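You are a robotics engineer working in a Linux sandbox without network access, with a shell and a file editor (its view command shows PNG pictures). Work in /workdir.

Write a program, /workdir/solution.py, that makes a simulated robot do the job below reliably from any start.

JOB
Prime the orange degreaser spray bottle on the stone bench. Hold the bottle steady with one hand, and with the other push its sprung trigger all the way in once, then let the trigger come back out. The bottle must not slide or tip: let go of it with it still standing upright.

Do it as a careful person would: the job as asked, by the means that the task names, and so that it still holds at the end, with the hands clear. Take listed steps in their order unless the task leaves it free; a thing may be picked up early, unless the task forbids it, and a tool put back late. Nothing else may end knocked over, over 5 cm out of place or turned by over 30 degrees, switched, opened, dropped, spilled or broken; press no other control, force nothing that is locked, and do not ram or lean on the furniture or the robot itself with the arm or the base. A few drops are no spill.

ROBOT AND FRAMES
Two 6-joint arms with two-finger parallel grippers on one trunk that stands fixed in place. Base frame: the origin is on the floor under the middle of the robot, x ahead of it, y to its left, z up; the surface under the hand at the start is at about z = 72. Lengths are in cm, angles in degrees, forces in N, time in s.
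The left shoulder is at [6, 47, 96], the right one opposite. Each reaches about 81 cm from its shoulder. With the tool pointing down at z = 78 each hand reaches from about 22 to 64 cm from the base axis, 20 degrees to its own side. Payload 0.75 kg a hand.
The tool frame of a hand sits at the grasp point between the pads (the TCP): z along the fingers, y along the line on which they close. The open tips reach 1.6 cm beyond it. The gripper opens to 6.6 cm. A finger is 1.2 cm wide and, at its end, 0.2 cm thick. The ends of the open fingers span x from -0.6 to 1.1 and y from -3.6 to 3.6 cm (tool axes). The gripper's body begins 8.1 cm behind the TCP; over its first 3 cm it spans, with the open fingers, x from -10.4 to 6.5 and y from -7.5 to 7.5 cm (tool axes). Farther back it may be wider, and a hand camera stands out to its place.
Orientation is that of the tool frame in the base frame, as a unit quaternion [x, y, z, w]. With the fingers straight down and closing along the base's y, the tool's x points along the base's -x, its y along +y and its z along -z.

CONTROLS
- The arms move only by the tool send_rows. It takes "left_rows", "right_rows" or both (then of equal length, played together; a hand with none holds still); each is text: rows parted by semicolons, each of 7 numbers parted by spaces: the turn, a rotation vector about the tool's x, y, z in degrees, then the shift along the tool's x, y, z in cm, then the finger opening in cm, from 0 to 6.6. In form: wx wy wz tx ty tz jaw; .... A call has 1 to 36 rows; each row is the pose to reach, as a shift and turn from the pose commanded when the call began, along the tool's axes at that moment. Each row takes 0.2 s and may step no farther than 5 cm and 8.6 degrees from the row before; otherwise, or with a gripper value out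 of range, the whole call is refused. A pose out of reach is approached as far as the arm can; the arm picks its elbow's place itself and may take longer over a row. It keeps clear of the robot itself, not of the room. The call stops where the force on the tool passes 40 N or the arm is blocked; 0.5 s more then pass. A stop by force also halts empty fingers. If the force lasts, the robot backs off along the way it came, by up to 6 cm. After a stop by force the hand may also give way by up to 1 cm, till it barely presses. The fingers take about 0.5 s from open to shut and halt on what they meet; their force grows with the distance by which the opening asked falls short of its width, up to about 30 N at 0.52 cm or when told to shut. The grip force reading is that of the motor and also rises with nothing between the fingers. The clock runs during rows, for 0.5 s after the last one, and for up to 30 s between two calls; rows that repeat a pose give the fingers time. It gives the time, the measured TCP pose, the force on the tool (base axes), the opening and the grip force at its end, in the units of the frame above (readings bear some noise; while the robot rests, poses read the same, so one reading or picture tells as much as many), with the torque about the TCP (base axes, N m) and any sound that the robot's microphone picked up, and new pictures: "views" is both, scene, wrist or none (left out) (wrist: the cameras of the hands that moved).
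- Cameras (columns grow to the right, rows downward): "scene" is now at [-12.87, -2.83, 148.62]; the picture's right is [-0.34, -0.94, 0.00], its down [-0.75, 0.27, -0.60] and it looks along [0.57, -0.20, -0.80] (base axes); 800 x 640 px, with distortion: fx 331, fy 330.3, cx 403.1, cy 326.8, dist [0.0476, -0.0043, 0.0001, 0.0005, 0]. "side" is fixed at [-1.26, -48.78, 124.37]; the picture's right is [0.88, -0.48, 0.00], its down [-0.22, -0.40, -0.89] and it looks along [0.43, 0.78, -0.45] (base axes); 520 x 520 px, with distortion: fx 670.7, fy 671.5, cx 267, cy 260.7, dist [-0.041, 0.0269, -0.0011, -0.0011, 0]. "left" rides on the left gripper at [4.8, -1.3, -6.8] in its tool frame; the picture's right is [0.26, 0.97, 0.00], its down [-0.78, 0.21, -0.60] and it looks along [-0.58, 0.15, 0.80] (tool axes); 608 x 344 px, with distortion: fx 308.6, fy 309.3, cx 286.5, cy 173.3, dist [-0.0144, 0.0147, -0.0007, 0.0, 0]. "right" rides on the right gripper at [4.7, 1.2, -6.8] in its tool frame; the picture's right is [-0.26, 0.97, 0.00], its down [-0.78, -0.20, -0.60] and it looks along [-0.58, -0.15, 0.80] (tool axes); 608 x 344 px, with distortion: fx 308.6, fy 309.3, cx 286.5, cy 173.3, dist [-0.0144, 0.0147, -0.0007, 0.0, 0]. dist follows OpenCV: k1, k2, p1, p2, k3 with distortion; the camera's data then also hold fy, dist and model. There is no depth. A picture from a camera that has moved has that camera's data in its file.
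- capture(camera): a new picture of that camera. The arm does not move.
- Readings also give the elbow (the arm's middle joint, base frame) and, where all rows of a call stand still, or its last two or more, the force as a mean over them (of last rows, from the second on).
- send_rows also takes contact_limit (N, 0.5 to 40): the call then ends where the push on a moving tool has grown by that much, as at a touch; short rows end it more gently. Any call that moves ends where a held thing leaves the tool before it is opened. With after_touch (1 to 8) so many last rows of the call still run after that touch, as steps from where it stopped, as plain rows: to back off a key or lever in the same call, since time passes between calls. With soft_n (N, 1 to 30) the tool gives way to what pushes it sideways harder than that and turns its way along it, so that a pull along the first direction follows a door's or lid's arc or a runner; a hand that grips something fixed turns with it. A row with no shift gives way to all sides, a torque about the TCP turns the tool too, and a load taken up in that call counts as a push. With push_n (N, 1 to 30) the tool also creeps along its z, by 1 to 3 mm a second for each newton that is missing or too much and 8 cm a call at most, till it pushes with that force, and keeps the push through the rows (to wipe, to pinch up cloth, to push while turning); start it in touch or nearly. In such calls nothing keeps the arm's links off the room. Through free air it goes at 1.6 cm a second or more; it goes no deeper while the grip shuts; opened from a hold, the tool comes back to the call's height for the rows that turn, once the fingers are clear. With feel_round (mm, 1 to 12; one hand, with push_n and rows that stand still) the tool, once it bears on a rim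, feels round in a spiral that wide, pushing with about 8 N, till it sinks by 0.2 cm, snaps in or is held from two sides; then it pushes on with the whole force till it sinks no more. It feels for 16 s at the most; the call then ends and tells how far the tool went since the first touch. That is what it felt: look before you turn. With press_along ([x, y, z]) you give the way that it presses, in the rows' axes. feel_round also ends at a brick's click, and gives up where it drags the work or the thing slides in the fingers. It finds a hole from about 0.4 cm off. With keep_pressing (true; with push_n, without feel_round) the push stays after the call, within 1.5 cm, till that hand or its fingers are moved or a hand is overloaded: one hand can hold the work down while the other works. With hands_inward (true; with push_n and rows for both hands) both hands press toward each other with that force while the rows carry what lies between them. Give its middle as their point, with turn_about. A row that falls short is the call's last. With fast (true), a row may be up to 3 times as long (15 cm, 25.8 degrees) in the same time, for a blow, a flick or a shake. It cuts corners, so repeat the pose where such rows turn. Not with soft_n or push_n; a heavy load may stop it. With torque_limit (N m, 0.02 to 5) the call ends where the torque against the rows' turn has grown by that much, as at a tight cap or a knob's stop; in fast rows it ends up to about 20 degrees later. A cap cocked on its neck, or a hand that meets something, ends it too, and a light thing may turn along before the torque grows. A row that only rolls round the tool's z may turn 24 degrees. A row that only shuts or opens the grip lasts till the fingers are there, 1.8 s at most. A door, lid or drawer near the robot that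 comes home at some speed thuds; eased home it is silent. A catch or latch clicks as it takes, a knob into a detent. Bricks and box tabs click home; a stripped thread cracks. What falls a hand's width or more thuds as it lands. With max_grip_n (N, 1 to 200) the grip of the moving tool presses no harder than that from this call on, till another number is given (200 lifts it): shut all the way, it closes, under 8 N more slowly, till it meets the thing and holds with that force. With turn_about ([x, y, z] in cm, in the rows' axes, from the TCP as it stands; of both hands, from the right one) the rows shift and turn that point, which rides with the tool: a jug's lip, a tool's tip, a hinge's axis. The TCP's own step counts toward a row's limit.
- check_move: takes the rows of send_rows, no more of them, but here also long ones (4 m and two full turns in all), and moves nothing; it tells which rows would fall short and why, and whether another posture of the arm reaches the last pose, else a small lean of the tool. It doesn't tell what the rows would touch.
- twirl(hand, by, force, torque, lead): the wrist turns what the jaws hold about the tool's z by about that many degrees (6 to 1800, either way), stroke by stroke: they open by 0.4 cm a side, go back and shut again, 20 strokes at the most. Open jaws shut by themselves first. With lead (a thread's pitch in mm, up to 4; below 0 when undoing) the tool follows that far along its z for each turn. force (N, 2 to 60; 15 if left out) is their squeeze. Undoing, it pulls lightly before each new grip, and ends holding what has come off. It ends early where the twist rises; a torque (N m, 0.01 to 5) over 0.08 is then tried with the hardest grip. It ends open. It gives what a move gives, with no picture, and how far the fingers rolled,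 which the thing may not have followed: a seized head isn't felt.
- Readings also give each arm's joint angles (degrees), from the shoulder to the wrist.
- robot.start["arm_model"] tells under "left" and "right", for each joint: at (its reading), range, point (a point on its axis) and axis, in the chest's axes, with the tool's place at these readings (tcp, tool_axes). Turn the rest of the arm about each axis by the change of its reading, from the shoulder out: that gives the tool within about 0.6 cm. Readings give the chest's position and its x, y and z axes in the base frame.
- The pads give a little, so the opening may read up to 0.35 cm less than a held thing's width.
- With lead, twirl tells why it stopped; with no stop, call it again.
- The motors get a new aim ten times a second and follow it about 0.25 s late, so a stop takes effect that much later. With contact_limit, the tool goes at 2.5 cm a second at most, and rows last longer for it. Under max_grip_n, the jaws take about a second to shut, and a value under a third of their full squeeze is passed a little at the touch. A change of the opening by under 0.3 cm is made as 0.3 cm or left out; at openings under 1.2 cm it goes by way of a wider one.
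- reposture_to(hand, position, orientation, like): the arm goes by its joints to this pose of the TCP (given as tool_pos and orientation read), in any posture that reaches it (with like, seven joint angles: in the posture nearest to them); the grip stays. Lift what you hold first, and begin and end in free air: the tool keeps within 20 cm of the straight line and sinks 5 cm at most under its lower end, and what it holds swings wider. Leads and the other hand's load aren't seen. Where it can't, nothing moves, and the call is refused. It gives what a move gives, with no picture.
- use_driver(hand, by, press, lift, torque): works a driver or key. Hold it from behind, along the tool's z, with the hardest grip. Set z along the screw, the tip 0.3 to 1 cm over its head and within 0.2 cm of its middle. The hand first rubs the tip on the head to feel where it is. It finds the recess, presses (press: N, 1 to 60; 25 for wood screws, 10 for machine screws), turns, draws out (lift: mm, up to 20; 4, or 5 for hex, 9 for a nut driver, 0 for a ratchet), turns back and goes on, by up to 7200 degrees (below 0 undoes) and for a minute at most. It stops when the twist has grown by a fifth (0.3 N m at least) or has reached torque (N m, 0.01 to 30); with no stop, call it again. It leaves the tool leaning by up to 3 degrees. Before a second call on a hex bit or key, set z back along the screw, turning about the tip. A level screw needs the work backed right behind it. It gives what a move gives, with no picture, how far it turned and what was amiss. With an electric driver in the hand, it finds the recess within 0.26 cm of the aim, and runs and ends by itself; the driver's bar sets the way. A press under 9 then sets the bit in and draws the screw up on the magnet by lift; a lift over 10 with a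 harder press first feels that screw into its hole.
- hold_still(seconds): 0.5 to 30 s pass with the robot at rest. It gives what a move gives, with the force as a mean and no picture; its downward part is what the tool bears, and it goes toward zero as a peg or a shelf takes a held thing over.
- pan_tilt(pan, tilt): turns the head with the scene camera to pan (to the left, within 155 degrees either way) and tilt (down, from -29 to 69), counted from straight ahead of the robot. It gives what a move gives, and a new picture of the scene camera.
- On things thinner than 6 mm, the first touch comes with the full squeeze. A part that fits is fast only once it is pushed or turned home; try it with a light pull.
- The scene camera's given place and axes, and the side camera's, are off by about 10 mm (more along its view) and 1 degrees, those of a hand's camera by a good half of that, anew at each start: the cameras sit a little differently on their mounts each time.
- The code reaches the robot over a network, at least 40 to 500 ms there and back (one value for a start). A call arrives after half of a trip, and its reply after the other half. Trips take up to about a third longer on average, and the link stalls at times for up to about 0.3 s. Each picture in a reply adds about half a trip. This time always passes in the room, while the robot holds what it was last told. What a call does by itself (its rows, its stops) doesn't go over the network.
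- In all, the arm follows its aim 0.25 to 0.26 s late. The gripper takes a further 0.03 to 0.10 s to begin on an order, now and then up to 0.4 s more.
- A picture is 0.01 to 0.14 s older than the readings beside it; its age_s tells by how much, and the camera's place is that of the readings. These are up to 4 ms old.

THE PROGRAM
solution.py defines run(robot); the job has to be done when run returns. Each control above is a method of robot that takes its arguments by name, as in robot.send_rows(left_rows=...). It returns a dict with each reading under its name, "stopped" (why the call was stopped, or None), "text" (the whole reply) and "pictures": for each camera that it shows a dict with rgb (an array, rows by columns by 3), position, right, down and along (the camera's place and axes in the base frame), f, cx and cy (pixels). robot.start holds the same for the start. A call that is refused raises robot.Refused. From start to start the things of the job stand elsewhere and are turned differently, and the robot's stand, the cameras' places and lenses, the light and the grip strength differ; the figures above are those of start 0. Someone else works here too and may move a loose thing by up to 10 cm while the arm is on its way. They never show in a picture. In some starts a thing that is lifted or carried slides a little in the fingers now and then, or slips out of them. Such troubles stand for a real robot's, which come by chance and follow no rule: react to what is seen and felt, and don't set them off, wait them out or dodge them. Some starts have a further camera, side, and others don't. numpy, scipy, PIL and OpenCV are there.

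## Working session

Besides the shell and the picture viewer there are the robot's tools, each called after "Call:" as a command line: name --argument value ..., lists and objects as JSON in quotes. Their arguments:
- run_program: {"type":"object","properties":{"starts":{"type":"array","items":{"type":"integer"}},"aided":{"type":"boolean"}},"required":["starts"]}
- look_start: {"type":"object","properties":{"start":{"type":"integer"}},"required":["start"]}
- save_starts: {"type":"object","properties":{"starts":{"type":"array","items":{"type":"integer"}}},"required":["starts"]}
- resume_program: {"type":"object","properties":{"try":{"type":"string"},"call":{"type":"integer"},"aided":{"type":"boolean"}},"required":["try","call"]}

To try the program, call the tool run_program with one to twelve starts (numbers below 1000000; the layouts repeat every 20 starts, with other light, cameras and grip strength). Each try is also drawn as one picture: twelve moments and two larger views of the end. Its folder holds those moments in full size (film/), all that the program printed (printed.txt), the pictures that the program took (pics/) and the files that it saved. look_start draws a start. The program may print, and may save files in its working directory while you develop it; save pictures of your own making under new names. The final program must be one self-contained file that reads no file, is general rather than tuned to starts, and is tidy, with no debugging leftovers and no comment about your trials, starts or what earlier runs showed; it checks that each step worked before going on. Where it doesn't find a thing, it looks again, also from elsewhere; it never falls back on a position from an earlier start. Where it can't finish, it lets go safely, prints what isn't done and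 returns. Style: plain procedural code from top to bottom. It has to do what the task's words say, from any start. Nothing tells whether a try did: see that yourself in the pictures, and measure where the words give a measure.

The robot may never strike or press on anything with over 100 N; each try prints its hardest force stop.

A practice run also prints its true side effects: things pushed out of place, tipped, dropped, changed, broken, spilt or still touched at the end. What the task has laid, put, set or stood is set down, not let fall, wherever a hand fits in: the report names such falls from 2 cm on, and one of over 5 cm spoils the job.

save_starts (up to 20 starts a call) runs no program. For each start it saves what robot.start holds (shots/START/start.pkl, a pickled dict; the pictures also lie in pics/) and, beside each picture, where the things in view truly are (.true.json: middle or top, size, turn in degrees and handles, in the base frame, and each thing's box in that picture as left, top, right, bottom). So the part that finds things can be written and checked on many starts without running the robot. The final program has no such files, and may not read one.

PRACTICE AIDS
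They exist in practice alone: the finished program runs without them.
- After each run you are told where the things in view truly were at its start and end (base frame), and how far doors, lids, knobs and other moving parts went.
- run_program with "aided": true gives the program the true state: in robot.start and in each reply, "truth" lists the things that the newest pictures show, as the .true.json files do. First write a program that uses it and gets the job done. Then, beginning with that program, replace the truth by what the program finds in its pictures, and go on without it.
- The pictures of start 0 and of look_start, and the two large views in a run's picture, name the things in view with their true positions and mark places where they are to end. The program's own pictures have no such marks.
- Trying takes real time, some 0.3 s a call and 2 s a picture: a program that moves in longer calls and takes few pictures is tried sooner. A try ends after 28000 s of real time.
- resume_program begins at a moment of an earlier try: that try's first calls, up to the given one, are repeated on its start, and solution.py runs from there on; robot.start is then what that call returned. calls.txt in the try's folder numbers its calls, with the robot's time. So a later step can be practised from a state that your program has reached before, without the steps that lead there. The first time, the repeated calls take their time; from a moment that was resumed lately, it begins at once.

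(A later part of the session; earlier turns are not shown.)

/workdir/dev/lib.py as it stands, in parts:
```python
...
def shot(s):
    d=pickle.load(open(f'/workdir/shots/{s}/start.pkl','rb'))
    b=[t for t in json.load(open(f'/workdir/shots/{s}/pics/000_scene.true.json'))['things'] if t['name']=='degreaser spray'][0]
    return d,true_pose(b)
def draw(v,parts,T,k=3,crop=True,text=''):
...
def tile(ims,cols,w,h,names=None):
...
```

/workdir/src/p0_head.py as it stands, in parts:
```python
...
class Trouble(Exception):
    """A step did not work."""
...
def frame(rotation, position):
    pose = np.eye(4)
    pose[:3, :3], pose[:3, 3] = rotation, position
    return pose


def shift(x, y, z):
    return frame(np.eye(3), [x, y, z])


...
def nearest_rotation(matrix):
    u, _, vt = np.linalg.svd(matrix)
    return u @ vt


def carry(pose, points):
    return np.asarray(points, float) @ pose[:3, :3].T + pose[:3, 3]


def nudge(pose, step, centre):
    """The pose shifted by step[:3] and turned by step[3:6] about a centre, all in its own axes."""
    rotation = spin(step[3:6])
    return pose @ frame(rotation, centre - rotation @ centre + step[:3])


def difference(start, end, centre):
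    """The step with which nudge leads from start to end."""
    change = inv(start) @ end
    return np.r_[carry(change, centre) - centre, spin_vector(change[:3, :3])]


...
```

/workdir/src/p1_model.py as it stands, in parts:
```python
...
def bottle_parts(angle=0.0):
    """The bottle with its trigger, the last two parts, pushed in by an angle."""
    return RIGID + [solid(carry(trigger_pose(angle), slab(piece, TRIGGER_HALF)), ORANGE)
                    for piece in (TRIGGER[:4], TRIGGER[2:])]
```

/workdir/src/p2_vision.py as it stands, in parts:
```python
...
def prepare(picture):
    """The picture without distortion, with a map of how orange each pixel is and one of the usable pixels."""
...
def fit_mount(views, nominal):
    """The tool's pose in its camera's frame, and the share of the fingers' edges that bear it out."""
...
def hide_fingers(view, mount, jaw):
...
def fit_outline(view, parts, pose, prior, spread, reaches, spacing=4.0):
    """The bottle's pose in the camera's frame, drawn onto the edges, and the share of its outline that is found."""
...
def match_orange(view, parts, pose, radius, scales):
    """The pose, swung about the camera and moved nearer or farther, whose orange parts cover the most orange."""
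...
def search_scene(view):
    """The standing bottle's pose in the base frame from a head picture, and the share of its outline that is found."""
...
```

```bash
cd /workdir/src; cat > p3_arms.py <<'E'
# ---------------------------------------------------------------- the arms

JOINTS = [0, 1, 3, 4, 5, 6]
# Degrees by which friction leaves each joint short of its aim, going down and going up.
LAG = np.array([[0.18, 1.0, 0.65, 0.45, 0.36, 0.25], [0.18, 0.87, 0.42, 0.39, 0.36, 0.3]])
NEAR_ENOUGH = np.array([0.07, 0.08, 0.1, 0.25, 0.18, 0.4])


def tool_pose(reply, hand):
    return frame(Rotation.from_quat(reply[hand + "_orientation"]).as_matrix(), reply[hand + "_tool_pos"])


def new_arm(start, hand):
    """What is known of an arm: its kinematics, its last command and its camera's place."""
    model, chest = start["arm_model"][hand], frame(np.array(start["chest axes"]).T, start["chest position"])
    axes = np.array(model["axis"])[JOINTS] @ chest[:3, :3].T
    arm = dict(hand=hand, zero=np.array(model["at"])[JOINTS], limits=np.array(model["range"])[JOINTS],
               points=carry(chest, np.array(model["point"])[JOINTS]), axes=axes / norm(axes, axis=1)[:, None],
               tool=chest @ frame(nearest_rotation(np.array(model["tool_axes"]).T), model["tcp"]),
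               aim=tool_pose(start, hand), jaw=OPEN)
    arm["mount"] = inv(prepare(start["pictures"][hand])["camera"]) @ arm["aim"]
    return arm


def forward(arm, angles):
    """The tool's pose, and a point and the axis of each joint."""
    pose, points, axes = np.eye(4), [], []
    for point, axis, angle in zip(arm["points"], arm["axes"], np.radians(angles - arm["zero"])):
        points.append(carry(pose, point))
        axes.append(pose[:3, :3] @ axis)
        pose = nudge(pose, np.r_[0, 0, 0, axis * angle], point)
    return pose @ arm["tool"], np.array(points), np.array(axes)


def inverse(arm, goal, guess):
    """Joint angles near the guess that put the tool at the goal, or None."""
    angles = np.array(guess, float)
    for _ in range(40):
        pose, points, axes = forward(arm, angles)
        miss = np.r_[goal[:3, 3] - pose[:3, 3], 20 * cv2.Rodrigues(goal[:3, :3] @ pose[:3, :3].T)[0].ravel()]
        if abs(miss).max() < 0.003:
            return angles
        slope = np.vstack([np.cross(axes, pose[:3, 3] - points).T, 20 * axes.T])
        step = np.degrees(np.linalg.solve(slope.T @ slope + 0.3 * np.eye(6), slope.T @ miss))
        angles += step * min(1, 25 / abs(step).max())
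    return None


def posture(arm, goal):
    """Joint angles for a pose, with the elbow up and the wrist bent forward, or None."""
    wrist = carry(goal, carry(inv(arm["tool"]), arm["points"][4]))
    if norm(wrist - arm["points"][1]) > 60:
        return None
    for roll in (0, 90, -90):
        angles = inverse(arm, goal, [arm["zero"][0], 0, 80, roll, 50, 0])
        if angles is not None:
            if np.sin(np.radians(angles[4])) < 0:
                angles[3:] = angles[3] + 180, -angles[4], angles[5] + 180
            angles = (angles + 180) % 360 - 180
            if (angles > arm["limits"][:, 0]).all() and (angles < arm["limits"][:, 1]).all():
                return angles
    return None


def angles_at(bot, arm, pose):
    angles = inverse(arm, pose, np.array(bot["now"][arm["hand"] + "_joint angles"])[JOINTS])
    if angles is None:
        raise Trouble(f"the {arm['hand']} arm cannot reach where it has to go")
    return angles


def here(bot, arm):
    return tool_pose(bot["now"], arm["hand"])


def send(bot, arm, poses, **options):
    """Move a hand through the poses."""
    for first in range(0, len(poses), 36):
        part = poses[first:first + 36]
        steps = [difference(arm["aim"], pose, np.zeros(3)) for pose in part]
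        rows = "; ".join(" ".join(f"{x:.3f}" for x in (*np.degrees(s[3:]), *s[:3], arm["jaw"])) for s in steps)
        reply = bot["now"] = bot["robot"].send_rows(**{arm["hand"] + "_rows": rows}, views="none", **options)
        if reply["stopped"] or "out of reach" in reply["text"]:
            arm["aim"] = here(bot, arm)
            raise Trouble(f"the {arm['hand']} arm did not get through: {reply['stopped'] or 'out of reach'}")
        arm["aim"] = part[-1]


def straight(start, goal, stride):
    distance, angle = gap(start, goal)
    count = int(max(distance / stride, angle / min(3 * stride, 7))) + 1
    step = difference(start, goal, np.zeros(3))
    return [nudge(start, step * k / count, np.zeros(3)) for k in range(1, count + 1)]


def swing(bot, arm, goal):
    """Move by the joints to the given angles."""
    start = angles_at(bot, arm, arm["aim"])
    for count in itertools.count(int(abs(goal - start).max() / 9) + 1):
        poses = [forward(arm, angles)[0] for angles in np.linspace(start, goal, count + 1)]
        if (np.max([gap(a, b) for a, b in zip(poses, poses[1:])], axis=0) < (3.0, 7.5)).all():
            return send(bot, arm, poses[1:])


def settle(bot, arm, goal, stride=1.0, rounds=3):
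    """Bring the tool's reading to the goal, aiming each joint beyond it by what its friction takes."""
    want = angles_at(bot, arm, goal)
    for _ in range(rounds):
        now, aim = angles_at(bot, arm, here(bot, arm)), angles_at(bot, arm, arm["aim"])
        way = np.sign(want - now) * (abs(want - now) > NEAR_ENOUGH)
        if not way.any():
            return
        lead = np.maximum((aim - now) * way, 0.7 * np.where(way < 0, LAG[0], LAG[1]))
        aim = np.where(way != 0, want + way * np.minimum(lead, 2.5), aim)
        send(bot, arm, straight(arm["aim"], forward(arm, aim)[0], stride))
        if (np.array(gap(here(bot, arm), goal)) < (0.1, 0.6)).all():
            return


def set_jaw(bot, arm, opening, force=200):
    arm["jaw"] = opening
    send(bot, arm, [arm["aim"]] * 8, max_grip_n=force)
    return bot["now"][arm["hand"] + "_gripper_width"]


def take_picture(bot, camera):
    bot["now"] = bot["robot"].capture(camera=camera)
    return prepare(bot["now"]["pictures"][camera])


E
cat > p4_plan.py <<'E'
# ---------------------------------------------------------------- where the hands go

# Balls (x, y, z, radius) that wrap a gripper in its tool frame and the bottle in its own frame.
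HAND_BALLS = np.array([(0.2, side * y, z, r) for side in (1, -1)
                       for y, z, r in ((3.5, 0.7, 0.8), (3.9, -1.5, 1.5), (4, -4.5, 2), (5, -9.5, 2.8))]
                      + [(0, 0, -10, 3.5), (0, 0, -14, 3.5), (5, 0, -8.5, 3), (-7.5, 0, -9.5, 3.5)])
BOTTLE_BALLS = np.array([(0, 0, 4, 4.5), (0, 0, 9, 4), (0, 0, 15, 2.5), (-2, 0, 20.3, 2.5), (1, 0, 20.3, 2.5),
                         (4, 0, 21, 2), (4, 0, 17.5, 2)])
# Boxes (lowest and highest corner) to keep off: the robot's table, the bench with its tools, the engine behind them.
ROOM = np.array([[(-50, -80, 0), (17.5, 80, 83.5)], [(0, -100, 0), (100, 100, 77)], [(68, -100, 0), (130, 100, 108)]])
GRIP_POINT = np.array([-0.5, 0, 20.2])
PUSH_HEIGHT = 16.3


def hand_axes(heading, pitch, camera_up):
    """Tool axes for fingers that point along a heading and down by a pitch, with level jaws."""
    heading, pitch = np.radians([heading, pitch])
    z = np.array([np.cos(heading) * np.cos(pitch), np.sin(heading) * np.cos(pitch), -np.sin(pitch)])
    y = np.array([np.sin(heading), -np.cos(heading), 0]) * (1 if camera_up else -1)
    return np.column_stack([np.cross(y, z), y, z])


def holder_poses(heading, pitch):
    """The holding hand's poses in the bottle's frame, from its first look to the grip."""
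    grip = frame(hand_axes(heading, pitch, False), GRIP_POINT) @ shift(*-TIP)
    return [grip @ shift(x, 0, -z) for x, z in ((5, 15), (3.5, 10), (1.5, 6), (0.3, 3), (0, 0))]


def pusher_poses(side, slant, pitch):
    """The pushing hand's poses in the bottle's frame, from its first look to where the tip of its
    front finger waits before the trigger. It comes from one side, turned toward the front by the slant."""
    axes = hand_axes(-side * (90 + slant), pitch, True)
    finger = TIP + [0, np.sign(axes[0, 1]) * OPEN / 2, 0]
    ready = frame(axes, [5.3, -0.3 * side, PUSH_HEIGHT]) @ shift(*-finger)
    return [shift(ahead, 0, 0) @ ready @ shift(x, 0, -z)
            for ahead, x, z in ((0, 4, 13), (0, 2, 8), (0.3, 0.5, 4), (0.3, 0, 1.8), (0, 0, 0))]


def placed(pose, balls):
    return np.column_stack([carry(pose, balls[:, :3]), balls[:, 3]])


def arm_balls(arm, angles):
    pose, points, _ = forward(arm, angles)
    forearm = np.linspace(points[2], points[4], 7)
    return np.vstack([placed(pose, HAND_BALLS), np.insert(forearm, 3, 3.5, axis=1)])


def apart(a, b):
    return (norm(a[:, None, :3] - b[:, :3], axis=2) - a[:, None, 3] - b[:, 3]).min()


def off_room(balls):
    outside = np.maximum(ROOM[:, 0] - balls[:, None, :3], balls[:, None, :3] - ROOM[:, 1]).clip(0)
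    return (norm(outside, axis=2) - balls[:, None, 3]).min()


def lack(value, wanted, least):
    """A cost that is 0 from the wanted value up and 1 at the least one that will do."""
    return (np.maximum(wanted - value, 0) / (wanted - least)) ** 2


def rate_poses(arm, bottle, poses):
    """How hard the arm finds the poses, with its joint angles at each, or None if it cannot take them."""
    postures = [posture(arm, bottle @ poses[0])]
    for pose in poses[1:]:
        postures.append(None if postures[-1] is None else inverse(arm, bottle @ pose, postures[-1]))
    if postures[-1] is None:
        return None
    costs = []
    for angles in postures:
        points = forward(arm, angles)[1]
        costs.append(lack(np.minimum(angles - arm["limits"][:, 0], arm["limits"][:, 1] - angles).min(), 20, 7)
                     + lack(60 - norm(points[4] - points[1]), 7, 2.5) + lack(angles[4], 35, 15)
                     + lack(off_room(arm_balls(arm, angles)), 5, 2))
    return max(costs), postures


def make_plan(bot, bottle):
    """Choose which hand holds and which pushes, and from where."""
    holds, pushes = [], []
    for arm in (bot[hand] for hand in HANDS):
        for heading, pitch in itertools.product((0, 180), (40, 50, 60, 70)):
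            poses = holder_poses(heading, pitch)
            if rated := rate_poses(arm, bottle, poses):
                holds.append((rated[0] + 0.3 * lack(pitch, 60, 40), arm, poses, rated[1]))
        for side, slant, pitch in itertools.product((1, -1), (10, 20, 30, 40, 50, 60), (10, 20, 30)):
            poses = pusher_poses(side, slant, pitch)
            if rated := rate_poses(arm, bottle, poses):
                cost = rated[0] + lack(slant, 30, 10) + 0.3 * lack(-slant, -35, -60) + 0.3 * lack(-pitch, -15, -30)
                pushes.append((cost, arm, poses, rated[1]))
    plans = []
    for hold, push in itertools.product(holds, pushes):
        if hold[1] is not push[1] and hold[0] + push[0] < 6:
            holder = arm_balls(hold[1], hold[3][-1])
            room = min(apart(holder[8:], arm_balls(push[1], angles)) for angles in push[3])
            plans.append((hold[0] + push[0] + lack(room, 5, 1.5), hold, push))
    if not plans:
        raise Trouble("the two hands cannot both reach the bottle")
    return min(plans, key=lambda plan: plan[0])


E
cd /workdir/dev; cat > t9.py <<'E'
from lib import *
for s in range(20):
    d,B=shot(s); bot={h:new_arm(d,h) for h in HANDS}; t=time.time()
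    c,hold,push=make_plan(bot,B); t=time.time()-t
    hz=hold[2][-1][:3,2]; pz=push[2][-1][:3,2]
    room=min(apart(arm_balls(hold[1],hold[3][-1])[8:],arm_balls(push[1],a)) for a in push[3])
    print(s,B[:2,3],'front %4.0f'%np.degrees(np.arctan2(B[1,0],B[0,0])),'cost %.2f'%c,'| hold',hold[1]['hand'][0],'back ' if hz[0]>0 else 'front',round(np.degrees(np.arcsin(-hz[2]))),'%.2f'%hold[0],hold[3][-1].round(),'| push side',-np.sign(pz[1]),round(np.degrees(np.arctan2(-pz[0],abs(pz[1])))),round(np.degrees(np.arcsin(-pz[2]))),'%.2f'%push[0],push[3][-1].round(),'room %.1f'%room,'t %.0f'%t)
E
python t9.py
```

```text
0 [34.2  -2.09] front  -15 cost 0.09 | hold l back  60 0.00 [ 69.  31.  74. -28.  60.  65.] | push side -1.0 30 20 0.09 [ 33.  35. 102.  89.  63.  47.] room 7.1 t 0
1 [37.57 12.21] front  -59 cost 0.20 | hold l back  70 0.00 [ 46.  12. 101.   6.  48. -17.] | push side -1.0 50 20 0.20 [ 51.  38.  95. 124.  34.  40.] room 6.6 t 0
2 [46.87  8.09] front  102 cost 3.15 | hold r back  40 3.06 [ 41.  59.  30.  46.  68. -70.] | push side 1.0 30 20 0.09 [  57.   27.  117. -124.   46.  -31.] room 9.4 t 0
3 [49.65 11.6 ] front -123 cost 2.73 | hold r front 40 1.70 [52. 53. 43.  6. 34. -8.] | push side -1.0 20 20 0.34 [  56.   30.  111. -117.   46.  -36.] room 2.1 t 0
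4 [28.52 -4.4 ] front   46 cost 0.10 | hold r back  60 0.00 [ 67.  10. 107. -18.  36.  33.] | push side 1.0 40 20 0.10 [ 53.  26. 121. 135.  43.  24.] room 7.6 t 0
5 [44.11  5.14] front   18 cost 0.39 | hold r back  40 0.30 [ 65.  39.  70. -51.  46.  76.] | push side 1.0 30 20 0.09 [24. 43. 85. 81. 68. 56.] room 9.4 t 0
6 [37.97  2.71] front -133 cost 1.91 | hold r front 60 0.00 [59. 30. 75. -9. 46. 17.] | push side -1.0 20 30 1.10 [ 72.  27. 108. -95.  41. -54.] room 1.9 t 0
7 [43.35  0.71] front  -38 cost 0.09 | hold l back  60 0.00 [ 54.  30.  76. -11.  46.  22.] | push side -1.0 30 20 0.09 [ 35.  36.  99. 108.  46.  45.] room 7.1 t 0
8 [ 40.02 -10.75] front  129 cost 1.18 | hold r back  50 1.07 [  31.   33.   75.   40.   82. -108.] | push side -1.0 40 20 0.10 [43. 47. 77. 89. 53. 62.] room 8.9 t 1
9 [42.26 12.3 ] front  -58 cost 0.20 | hold l back  60 0.00 [ 40.  13. 103.  15.  37. -28.] | push side -1.0 50 20 0.20 [ 47.  43.  85. 110.  35.  52.] room 8.1 t 0
10 [37.05  1.21] front -142 cost 1.84 | hold r front 60 0.00 [ 61.  28.  79. -16.  46.  31.] | push side -1.0 10 20 1.69 [  67.   27.  118. -142.   40.  -22.] room 3.6 t 0
11 [35.82 16.48] front  172 cost 1.14 | hold l front 70 0.00 [ 52.   8. 106. -17.  52.  53.] | push side 1.0 30 20 0.82 [  72.   44.   84. -129.   25.  -41.] room 3.0 t 1
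12 [35.82  5.14] front  138 cost 2.50 | hold l front 70 0.00 [56. 21. 87. -6. 53. 17.] | push side 1.0 10 30 1.82 [  72.   32.   98. -100.   30.  -60.] room 2.1 t 0
13 [39.09 -4.09] front   13 cost 0.09 | hold r back  60 0.00 [ 61.  25.  85. -28.  53.  61.] | push side 1.0 30 20 0.09 [36. 47. 77. 83. 64. 61.] room 7.1 t 0
14 [36.37 -7.91] front  158 cost 0.61 | hold r front 50 0.10 [ 67.  29.  82. -42.  74. 103.] | push side -1.0 30 20 0.09 [ 52.  34. 104. 128.  37.  34.] room 2.7 t 1
15 [36.66 -8.71] front  -73 cost 0.28 | hold l back  50 0.08 [ 58.  33.  75.  17.  35. -26.] | push side -1.0 50 20 0.20 [ 37.  17. 139. 142.  50.  15.] room 9.5 t 0
16 [ 33.37 -16.01] front  102 cost 0.40 | hold r back  60 0.00 [ 34.   7. 111.  34.  55. -86.] | push side -1.0 60 20 0.40 [48. 51. 69. 86. 55. 67.] room 8.5 t 0
17 [41.7   6.51] front -165 cost 0.59 | hold l front 50 0.07 [ 62.  32.  76. -42.  68.  92.] | push side 1.0 30 20 0.09 [ 48.  35. 101. 132.  34.  33.] room 2.7 t 0
18 [35.11 -2.43] front -137 cost 2.78 | hold r front 70 0.00 [59. 25. 81. -7. 55. 19.] | push side -1.0 10 30 2.10 [  72.   29.  105. -104.   31.  -54.] room 2.1 t 0
19 [40.81 11.53] front  -62 cost 0.21 | hold l back  60 0.00 [ 41.  12. 103.  17.  37. -32.] | push side -1.0 50 20 0.21 [ 49.  40.  92. 123.  33.  42.] room 8.1 t 0
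```

```bash
cd /workdir/src; cat > p5_task.py <<'E'
# ---------------------------------------------------------------- the job

def park(bot):
    """Lift the hands above the bottle's height and take them out to the sides."""
    for hand, side in zip(HANDS, (1, -1)):
        arm = bot[hand]
        x, y, z = arm["aim"][:3, 3]
        raised = frame(arm["aim"][:3, :3], [x, y, max(z, 101)])
        aside = frame(raised[:3, :3], [30, side * 32, 105])
        send(bot, arm, straight(arm["aim"], raised, 2) + straight(raised, aside, 3))
        arm["park"] = angles_at(bot, arm, aside)


def calibrate(bot, start):
    for hand in HANDS:
        views = [prepare(start["pictures"][hand]), take_picture(bot, hand)]
        bot[hand]["mount"], share = fit_mount(views, bot[hand]["mount"])
        if share < 0.5:
            raise Trouble(f"the {hand} camera does not show its fingers clearly")


def find_bottle(bot):
    for pan, tilt in ((0, 58), (25, 55), (-25, 55)):
        bot["now"] = bot["robot"].pan_tilt(pan=pan, tilt=tilt)
        bottle, share = search_scene(prepare(bot["now"]["pictures"]["scene"]))
        if share > 0.65:
            return bottle
    raise Trouble("the bottle is not to be seen")


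def hand_view(bot, arm):
    view = take_picture(bot, arm["hand"])
    hide_fingers(view, arm["mount"], bot["now"][arm["hand"] + "_gripper_width"])
    return view, arm["mount"] @ inv(here(bot, arm))


def sight(bot, arm, first=False):
    """Renew the arm's estimate of the bottle's pose from a picture of its camera."""
    view, to_camera = hand_view(bot, arm)
    parts, expected = bottle_parts(), to_camera @ arm["bottle"]
    if first:
        guess = match_orange(view, parts, expected, 140, (0.75, 0.87, 1, 1.13, 1.27))
        fits = [fit_outline(view, parts, guess, guess, [2, 2, 2, 0.06, 0.06, 0.08], reaches)
                for reaches in ((20, 15, 12, 8, 6, 4, 3, 2, 2), (10, 8, 6, 4, 3, 2, 2))]
    else:
        spread = [0.5] * 3 + [0.015] * 3
        fits = [fit_outline(view, parts, expected, expected, spread, reaches)
                for reaches in ((24, 18, 12, 8, 6, 4, 3, 2, 2), (10, 8, 6, 4, 3, 2, 2))]
    pose, share = max(fits, key=lambda fit: fit[1])
    seen(view, parts, pose, share, expected, arm)
    if share < 0.4:
        raise Trouble(f"the {arm['hand']} camera has lost the bottle")
    arm["bottle"] = inv(to_camera) @ pose


def seen(*a):
    pass


def come_in(bot, arm, poses, postures):
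    swing(bot, arm, postures[0])
    sight(bot, arm, first=True)
    for k, pose in enumerate(poses):
        for _ in range(3):
            settle(bot, arm, arm["bottle"] @ pose, rounds=1 if k < 2 else 3)
            sight(bot, arm)
            if gap(here(bot, arm), arm["bottle"] @ pose)[0] < (1.5, 1.0, 0.5, 0.3, 0.2)[k]:
                break


def run(robot):
    bot = dict(robot=robot, now=robot.start, **{hand: new_arm(robot.start, hand) for hand in HANDS})
    park(bot)
    calibrate(bot, robot.start)
    bottle = find_bottle(bot)
    _, (_, holder, hold, hold_q), (_, pusher, push, push_q) = make_plan(bot, bottle)
    holder["bottle"] = pusher["bottle"] = bottle
    come_in(bot, holder, hold, hold_q)
    set_jaw(bot, holder, 0, 5)
    print(set_jaw(bot, holder, 0))
    sight(bot, holder)
    come_in(bot, pusher, push, push_q)
    base = pusher["bottle"]
    for d in np.arange(0.6, 3.7, 0.3):
        settle(bot, pusher, base @ shift(-d, 0, 0) @ push[-1], rounds=1)
        for arm in (pusher, holder):
            try:
                sight(bot, arm)
            except Trouble:
                pass
        take_picture(bot, "scene")
        tr = [t for t in bot["now"]["truth"] if t["name"].endswith("trigger")]
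        if tr and tr[0]["now"] > 19.5:
            break
    settle(bot, pusher, base @ push[-1], rounds=1)
    sight(bot, pusher)
    for pose in push[-2::-1]:
        settle(bot, pusher, base @ pose, rounds=1)
    swing(bot, pusher, pusher["park"])
    set_jaw(bot, holder, OPEN)
    sight(bot, holder)
    for pose in hold[-2::-1]:
        settle(bot, holder, holder["bottle"] @ pose, rounds=1)
    swing(bot, holder, holder["park"])
E
cd /workdir/dev; cat > wrap.py <<'E'

# ======== development logging
import pickle, traceback, sys
_LOG=[]; _SEEN=[]
class _Spy:
    def __init__(s,r): s._r=r; s.start=r.start; s.Refused=r.Refused
    def __getattr__(s,name):
        f=getattr(s._r,name)
        def call(**kw):
            st=[x.name for x in traceback.extract_stack()[:-1]]; st=st[st.index('_run')+1:] if '_run' in st else st[-3:]
            r=f(**kw)
            _LOG.append(('>'.join(st),name,kw,{k:(v if k!='pictures' else {c:dict(p,rgb=cv2.imencode('.png',p['rgb'])[1]) for c,p in v.items()}) for k,v in r.items()}))
            return r
        return call
def seen(view,parts,pose,share,expected,arm,extra=None):
    _SEEN.append(dict(call=len(_LOG),hand=arm['hand'],pose=pose,share=share,expected=expected,mount=arm['mount'],extra=extra,parts=parts[len(RIGID):]))
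def run(robot):
    s=robot.start
    _LOG.append(('','start',{},{k:(v if k!='pictures' else {c:dict(p,rgb=cv2.imencode('.png',p['rgb'])[1]) for c,p in v.items()}) for k,v in s.items()}))
    try: _run(_Spy(robot))
    except Exception: print(traceback.format_exc()[-900:])
    pickle.dump((_LOG,_SEEN),open('log.pkl','wb'))
E
cat > build.sh <<'E'
#!/bin/bash
cd /workdir
cat src/p*.py | sed 's/^def run(robot)/def _run(robot)/' > solution.py; cat dev/wrap.py >> solution.py; python -c "import ast;ast.parse(open('solution.py').read())"
E
chmod +x build.sh; ./build.sh
cat > rep.py <<'E'
from lib import *
import os
def load(path):
    L,S=pickle.load(open(path+'/log.pkl','rb')); return L,S
def pic(r,c):
    p=dict(r['pictures'][c]); p['rgb']=cv2.imdecode(p['rgb'],1); return p
def tru(r):
    t=r.get('truth') or []
    b=[x for x in t if x['name']=='degreaser spray']; g=[x for x in t if x['name']=='degreaser spray trigger']
    return (b[0] if b else None),(g[0] if g else None)
def seen_view(L,s):
    r=L[s['call']-1][3]; v=prepare(pic(r,s['hand'])); hide_fingers(v,s['mount'],r[s['hand']+'_gripper_width']); return v
if __name__=='__main__':
    path=sorted(glob.glob('/workdir/runs/*'+sys.argv[1]))[-1]; L,S=load(path); lo=int(sys.argv[2]) if len(sys.argv)>2 else 0; hi=int(sys.argv[3]) if len(sys.argv)>3 else 9999
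    byc={s['call']-1:s for s in S}; ims=[];nm=[]
    for i,(st,name,kw,r) in enumerate(L):
        if not lo<=i<=hi: continue
        b,g=tru(r); T=(' | %s y%.0f t%s g%s'%(b['centre'],b['yaw'],b['tilt'],g and g['now'])) if b else ''
        if name=='send_rows':
            h='left' if 'left_rows' in kw else 'right'
            print(i,'%.0f'%r['t'],'>'.join(st.split('>')[-3:-1]),h[0],r[h+'_tool_pos'],'F',np.round(r[h+'_wrist_force']).astype(int),r[h+'_gripper_width'],r['stopped'] or '')
        elif i in byc:
            s=byc[i]; tool=inv(s['pose'])@s['mount']; d=difference(s['expected'],s['pose'],CENTRE)
            print(i,'   SEE',s['hand'][0],'q %.2f'%s['share'],'tip',carry(tool,TIP),'jump',d[:3],np.degrees(d[3:]).round(1),s['extra'] if s['extra'] is not None else '',T)
            ims.append(draw(seen_view(L,s),RIGID+s['parts'],s['pose'],1,False)); nm.append('%d %.2f'%(i,s['share']))
        elif T: print(i,name,T)
    for k in range(0,len(ims),24): cv2.imwrite('/workdir/tmp/z%d.png'%(k//24),tile(ims[k:k+24],4,456,258,nm[k:k+24]))
E
```

```text
(no output)
```

Call:
run_program --starts '[0]' --aided true

```text
start 0: the program ran to its end; ended at 13 s after 7 calls; force stops 0; side effects: none; picture: runs/004_start0/film.png
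truly, at the start (base frame, cm): degreaser spray middle [35.0, -2.3, 83.2], turned 165.0 degrees; degreaser spray trigger middle [38.0, -3.1, 90.0], turned to -0.0 degrees (shut 0.0, open 20.0); cover bolt middle [45.0, 20.4, 72.4], turned -26.0 degrees; pliers middle [51.7, -11.8, 72.8], turned 160.0 degrees; flat screwdriver middle [54.8, 1.0, 73.1], turned -24.0 degrees; bent holding rod middle [53.9, 15.6, 72.3], turned -152.0 degrees; cover bolt middle [47.0, 27.4, 72.4], turned 51.0 degrees; small ring spanner middle [54.8, -8.3, 72.4], turned 157.0 degrees; flywheel nut middle [52.5, 23.5, 72.5], turned -70.0 degrees; long ring spanner middle [57.7, -6.8, 72.4], turned 156.0 degrees; puller bolt middle [65.5, 12.5, 77.9], turned to 0.0 degrees (shut 0.0, open 1440.0); puller spindle middle [65.5, 12.5, 75.6], slid to 0.0 (shut 0.0, open 0.6); flywheel puller middle [65.5, 12.5, 74.0], turned -90.0 degrees; short t-spanner middle [63.2, 6.4, 73.0], turned -117.0 degrees; long t-spanner middle [62.5, 4.1, 72.7], turned -115.0 degrees
truly, at the end (base frame, cm): degreaser spray middle [35.0, -2.3, 83.2], turned 165.0 degrees; degreaser spray trigger middle [38.0, -3.1, 90.0], turned to -0.0 degrees (shut 0.0, open 20.0); cover bolt middle [45.0, 20.4, 72.4], turned -26.0 degrees; pliers middle [51.7, -11.8, 72.8], turned 160.0 degrees
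truly, parts that move: degreaser spray trigger turns from 0 (shut) to 20 (open) degrees: -0 at the start, -0 to -0 on the way, -0 at the end; puller bolt turns from 0 (shut) to 1440 (open) degrees: 0 at the start, 0 to 0 on the way, 0 at the end; puller spindle slides from 0 (shut) to 6 (open) mm: 0 at the start, 0 to 0 on the way, 0 at the end
Traceback (most recent call last):
  File "solution.py", line 720, in run
    try: _run(_Spy(robot))
         ~~~~^^^^^^^^^^^^^
  File "solution.py", line 674, in _run
    come_in(bot, holder, hold, hold_q)
    ~~~~~~~^^^^^^^^^^^^^^^^^^^^^^^^^^^
  File "solution.py", line 658, in come_in
    sight(bot, arm, first=True)
    ~~~~~^^^^^^^^^^^^^^^^^^^^^^
  File "solution.py", line 635, in sight
    view, to_camera = hand_view(bot, arm)
                      ~~~~~~~~~^^^^^^^^^^
  File "solution.py", line 629, in hand_view
    hide_fingers(view, arm["mount"], bot["now"][arm["hand"] + "_gripper_width"])
                                     ~~~~~~~~~~^^^^^^^^^^^^^^^^^^^^^^^^^^^^^^^^
KeyError: 'left_gripper_width'
```

```bash
cd /workdir/src; python - <<'E'
import re
p='p3_arms.py'; s=open(p).read()
s=s.replace('''def send(bot, arm, poses, **options):''','''def send(bot, arm, poses, views="none", **options):''').replace('views="none", **options)\n        if','views=views, **options)\n        if')
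s=s.replace('''def take_picture(bot, camera):
    bot["now"] = bot["robot"].capture(camera=camera)
    return prepare(bot["now"]["pictures"][camera])
''','''def hand_picture(bot, arm):
    send(bot, arm, [arm["aim"]], views="wrist")
    return prepare(bot["now"]["pictures"][arm["hand"]])
''')
open(p,'w').write(s)
p='p5_task.py'; s=open(p).read()
s=s.replace('take_picture(bot, hand)]','hand_picture(bot, bot[hand])]').replace('take_picture(bot, arm["hand"])','hand_picture(bot, arm)')
s=s.replace('''        take_picture(bot, "scene")
''','')
open(p,'w').write(s)
E
../dev/build.sh
```

```text
(no output)
```

Call:
run_program --starts '[0]' --aided true

```text
start 0: the program ran to its end; ended at 135 s after 101 calls; force stops 0; side effects: none; picture: runs/005_start0/film.png
truly, at the start (base frame, cm): degreaser spray middle [35.0, -2.3, 83.2], turned 165.0 degrees; degreaser spray trigger middle [38.0, -3.1, 90.0], turned to -0.0 degrees (shut 0.0, open 20.0); cover bolt middle [45.0, 20.4, 72.4], turned -26.0 degrees; pliers middle [51.7, -11.8, 72.8], turned 160.0 degrees; flat screwdriver middle [54.8, 1.0, 73.1], turned -24.0 degrees; bent holding rod middle [53.9, 15.6, 72.3], turned -152.0 degrees; cover bolt middle [47.0, 27.4, 72.4], turned 51.0 degrees; small ring spanner middle [54.8, -8.3, 72.4], turned 157.0 degrees; flywheel nut middle [52.5, 23.5, 72.5], turned -70.0 degrees; long ring spanner middle [57.7, -6.8, 72.4], turned 156.0 degrees; puller bolt middle [65.5, 12.5, 77.9], turned to 0.0 degrees (shut 0.0, open 1440.0); puller spindle middle [65.5, 12.5, 75.6], slid to 0.0 (shut 0.0, open 0.6); flywheel puller middle [65.5, 12.5, 74.0], turned -90.0 degrees; short t-spanner middle [63.2, 6.4, 73.0], turned -117.0 degrees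; long t-spanner middle [62.5, 4.1, 72.7], turned -115.0 degrees
truly, at the end (base frame, cm): degreaser spray middle [34.4, -2.4, 83.2], turned 166.0 degrees; degreaser spray trigger middle [37.4, -3.1, 90.0], turned to -0.0 degrees (shut 0.0, open 20.0); cover bolt middle [47.0, 27.4, 72.4], turned 51.0 degrees; cover bolt middle [45.0, 20.4, 72.4], turned -26.0 degrees; flywheel nut middle [52.5, 23.5, 72.5], turned -70.0 degrees; cover bolt middle [45.6, 53.9, 72.4], turned -9.0 degrees; bent holding rod middle [53.9, 15.6, 72.3], turned -152.0 degrees; magneto cover middle [61.0, 39.3, 74.6], turned -104.0 degrees; pliers middle [51.7, -11.8, 72.8], turned 160.0 degrees
truly, parts that move: degreaser spray trigger turns from 0 (shut) to 20 (open) degrees: -0 at the start, -0 to 20 on the way, -0 at the end; puller bolt turns from 0 (shut) to 1440 (open) degrees: 0 at the start, 0 to 0 on the way, 0 at the end; puller spindle slides from 0 (shut) to 6 (open) mm: 0 at the start, 0 to 0 on the way, 0 at the end
2.38
```

```bash
cd /workdir/dev; python rep.py 005_start0
```

```text
0 start  | [35.0, -2.3, 83.2] y165 t0 g-0.0
1 3 park l [30.12, 31.74, 104.85] F [12 -8  3] 6.6 
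2 5 park r [30.38, -31.84, 105.0] F [10  9  3] 6.6 
3 6 calibrate>hand_picture l [30.1, 31.84, 104.85] F [10 -6  3] 6.6 
4 8 calibrate>hand_picture r [30.3, -31.96, 104.95] F [10  5  2] 6.6 
5 pan_tilt  | [35.0, -2.3, 83.2] y165 t0 g-0.0
6 14 come_in>swing l [20.64, 3.17, 104.22] F [-2 14 -4] 6.6 
7 15 hand_view>hand_picture l [20.61, 3.0, 104.27] F [-1 15 -5] 6.6 
8 16 come_in>settle l [22.25, 1.72, 103.47] F [-2 17 -6] 6.6 
9 17 hand_view>hand_picture l [22.27, 1.69, 103.47] F [-3 16 -4] 6.6 
10 19 come_in>settle l [25.82, 0.86, 99.36] F [-1  0  6] 6.6 
11 20 hand_view>hand_picture l [25.82, 0.86, 99.32] F [-1  1  5] 6.6 
12 22 come_in>settle l [29.17, 0.01, 97.46] F [-5 16 -1] 6.6 
13 23 come_in>settle l [29.28, -0.2, 97.68] F [-2  6 -5] 6.6 
14 24 come_in>settle l [29.29, -0.2, 97.54] F [  3 -15   2] 6.6 
15 24 hand_view>hand_picture l [29.29, -0.17, 97.5] F [  3 -14   2] 6.6 
16 26 come_in>settle l [31.79, -0.75, 95.78] F [-7 15 -1] 6.6 
17 27 hand_view>hand_picture l [31.81, -0.78, 95.77] F [-6 15 -1] 6.6 
18 28 come_in>settle l [33.45, -1.28, 93.53] F [-7 15 -1] 6.6 
19 29 come_in>settle l [33.58, -1.36, 93.48] F [ 2 -7  2] 6.6 
20 30 come_in>settle l [33.51, -1.13, 93.06] F [  6 -15   1] 6.6 
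21 31 hand_view>hand_picture l [33.45, -1.07, 92.98] F [  6 -15   1] 6.6 
22 32 come_in>settle l [33.45, -1.08, 93.29] F [-2  1 -7] 6.6 
23 33 come_in>settle l [33.46, -1.14, 93.42] F [-1  1 -8] 6.6 
24 34 hand_view>hand_picture l [33.49, -1.17, 93.52] F [ 0  1 -7] 6.6 
25 40 set_jaw l [33.56, -1.18, 93.68] F [ 2 -7  0] 2.4 
26 42 set_jaw l [33.56, -1.15, 93.68] F [  5 -14   1] 2.38 
27 43 hand_view>hand_picture l [33.56, -1.15, 93.68] F [  5 -14   0] 2.38 
28 47 come_in>swing r [38.02, -14.44, 97.02] F [-12  -5   2] 6.6 
29 48 hand_view>hand_picture r [38.13, -14.39, 97.05] F [-6 -2  2] 6.6 
30 49 come_in>settle r [38.34, -15.69, 95.21] F [-7 -2  2] 6.6 
31 50 hand_view>hand_picture r [38.34, -15.72, 95.17] F [-7 -3  2] 6.6 
32 52 come_in>settle r [37.51, -12.29, 91.3] F [ 3 -1  5] 6.6 
33 53 hand_view>hand_picture r [37.5, -12.29, 91.25] F [ 2 -1  5] 6.6 
34 55 come_in>settle r [36.61, -9.27, 88.65] F [-10  -8   5] 6.6 
35 56 come_in>settle r [36.71, -9.25, 88.45] F [ 2 -1  6] 6.6 
36 57 come_in>settle r [36.65, -9.32, 88.17] F [10  5 -5] 6.6 
37 58 hand_view>hand_picture r [36.63, -9.33, 88.16] F [ 8  3 -4] 6.6 
38 59 come_in>settle r [36.24, -9.16, 88.18] F [11  6 -7] 6.6 
39 60 come_in>settle r [36.27, -9.05, 88.68] F [ 2  0 -9] 6.6 
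40 61 come_in>settle r [36.38, -9.02, 88.75] F [-2 -2 -8] 6.6 
41 62 hand_view>hand_picture r [36.42, -8.97, 88.85] F [-3 -2 -7] 6.6 
42 63 come_in>settle r [36.0, -7.15, 87.32] F [-9 -9  5] 6.6 
43 64 come_in>settle r [36.07, -7.09, 87.35] F [ 4  3 -3] 6.6 
44 65 come_in>settle r [35.84, -7.24, 87.21] F [ 9  7 -5] 6.6 
45 66 hand_view>hand_picture r [35.76, -7.28, 87.17] F [ 8  7 -6] 6.6 
46 67 come_in>settle r [35.74, -7.03, 87.41] F [-2 -2 -6] 6.6 
47 68 come_in>settle r [35.7, -7.06, 87.37] F [10  5 -8] 6.6 
48 69 come_in>settle r [35.77, -7.13, 87.4] F [11  8 -9] 6.6 
49 70 hand_view>hand_picture r [35.77, -7.15, 87.41] F [10  8 -9] 6.6 
50 71 come_in>settle r [35.24, -5.58, 86.69] F [-11  -8   4] 6.6 
51 72 come_in>settle r [35.18, -5.4, 86.66] F [4 1 4] 6.6 
52 73 come_in>settle r [34.86, -5.55, 86.53] F [ 5  5 -5] 6.6 
53 74 hand_view>hand_picture r [34.83, -5.58, 86.52] F [ 4  5 -5] 6.6 
54 75 come_in>settle r [34.89, -5.51, 86.58] F [ 4  1 -6] 6.6 
55 76 come_in>settle r [34.9, -5.49, 86.59] F [ 6  2 -7] 6.6 
56 77 come_in>settle r [34.89, -5.49, 86.6] F [ 2  1 -6] 6.6 
57 78 hand_view>hand_picture r [34.89, -5.49, 86.61] F [ 3  1 -7] 6.6 
58 79 come_in>settle r [35.08, -5.49, 86.62] F [10  6 -8] 6.6 
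59 80 come_in>settle r [35.0, -5.43, 86.91] F [ 9  7 -9] 6.6 
60 81 hand_view>hand_picture r [34.98, -5.43, 86.93] F [ 9  8 -8] 6.6 
61 82 settle r [34.62, -5.33, 86.95] F [13  8 -8] 6.6 
62 82 hand_view>hand_picture r [34.61, -5.33, 86.95] F [12  7 -8] 6.6 
63 84 hand_view>hand_picture l [33.49, -1.06, 93.72] F [ 1 -1  0] 2.38 
64 85 settle r [34.3, -5.27, 86.87] F [13  7 -8] 6.6 
65 86 hand_view>hand_picture r [34.28, -5.27, 86.87] F [12  6 -8] 6.6 
66 87 hand_view>hand_picture l [33.45, -1.07, 93.75] F [-1 -2  0] 2.38 
67 88 settle r [34.11, -5.3, 86.84] F [14  7 -9] 6.6 
68 89 hand_view>hand_picture r [34.09, -5.31, 86.84] F [15  5 -8] 6.6 
69 90 hand_view>hand_picture l [33.3, -1.14, 93.73] F [-3  2 -1] 2.38 
70 91 settle r [33.93, -5.37, 86.8] F [17  5 -8] 6.6 
71 92 hand_view>hand_picture r [33.91, -5.37, 86.8] F [15  5 -8] 6.6 
72 93 hand_view>hand_picture l [33.12, -1.2, 93.73] F [-3  1 -1] 2.38 
73 94 settle r [33.74, -5.3, 86.75] F [15  0 -6] 6.6 
74 95 hand_view>hand_picture r [33.72, -5.29, 86.75] F [15  0 -7] 6.6 
75 96 hand_view>hand_picture l [33.07, -1.17, 93.75] F [-4  2  0] 2.38 
76 97 settle r [33.33, -5.04, 86.56] F [17  0 -6] 6.6 
77 98 hand_view>hand_picture r [33.31, -5.03, 86.56] F [17  0 -8] 6.6 
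78 99 hand_view>hand_picture l [33.03, -1.12, 93.72] F [-4  1  0] 2.38 
79 100 settle r [32.94, -4.94, 86.54] F [ 19   2 -10] 6.6 
80 101 hand_view>hand_picture r [32.91, -4.94, 86.55] F [19  1 -9] 6.6 
81 102 hand_view>hand_picture l [32.99, -1.12, 93.72] F [-6  4 -1] 2.38 
82 103 settle r [32.67, -4.94, 86.55] F [ 19   3 -10] 6.6 
83 104 hand_view>hand_picture r [32.64, -4.95, 86.55] F [ 19   3 -10] 6.6 
84 105 hand_view>hand_picture l [32.86, -1.18, 93.73] F [-6  3  0] 2.38 
85 106 settle r [32.34, -4.85, 86.54] F [ 20  -2 -10] 6.6 
86 107 hand_view>hand_picture r [32.28, -4.82, 86.55] F [ 19  -2 -10] 6.6 
87 108 hand_view>hand_picture l [32.79, -1.17, 93.76] F [-8 11  1] 2.38 
88 110 settle r [34.76, -5.42, 86.9] F [-12  -7   6] 6.6 
89 111 hand_view>hand_picture r [34.78, -5.41, 86.9] F [-11  -7   4] 6.6 
90 113 settle r [35.6, -7.07, 87.17] F [10 10 -9] 6.6 
91 114 settle r [36.32, -8.87, 88.87] F [11  9 -8] 6.6 
92 116 settle r [36.52, -11.62, 92.0] F [12  8 -7] 6.6 
93 118 settle r [37.65, -15.29, 96.35] F [-2  1 -9] 6.6 
94 121 swing r [30.47, -31.89, 104.55] F [ 8  4 -1] 6.6 
95 124 set_jaw l [33.26, -1.12, 93.86] F [ 0  0 -1] 6.58 
96 125 hand_view>hand_picture l [33.26, -1.12, 93.86] F [-1  0 -2] 6.58 
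97 127 settle l [31.33, -0.87, 95.11] F [  7 -16  -3] 6.58 
98 128 settle l [28.83, -0.37, 97.9] F [  6 -17  -2] 6.58 
99 130 settle l [25.27, 0.71, 100.82] F [  6 -19   0] 6.58 
100 132 settle l [21.66, 1.45, 104.29] F [ 2 -2 -8] 6.58 
101 135 swing l [30.09, 31.7, 104.68] F [11 -7  3] 6.58 
```

View /workdir/tmp/z0.png

```text
The path /workdir/tmp/z0.png does not exist. Please provide a valid path.
```

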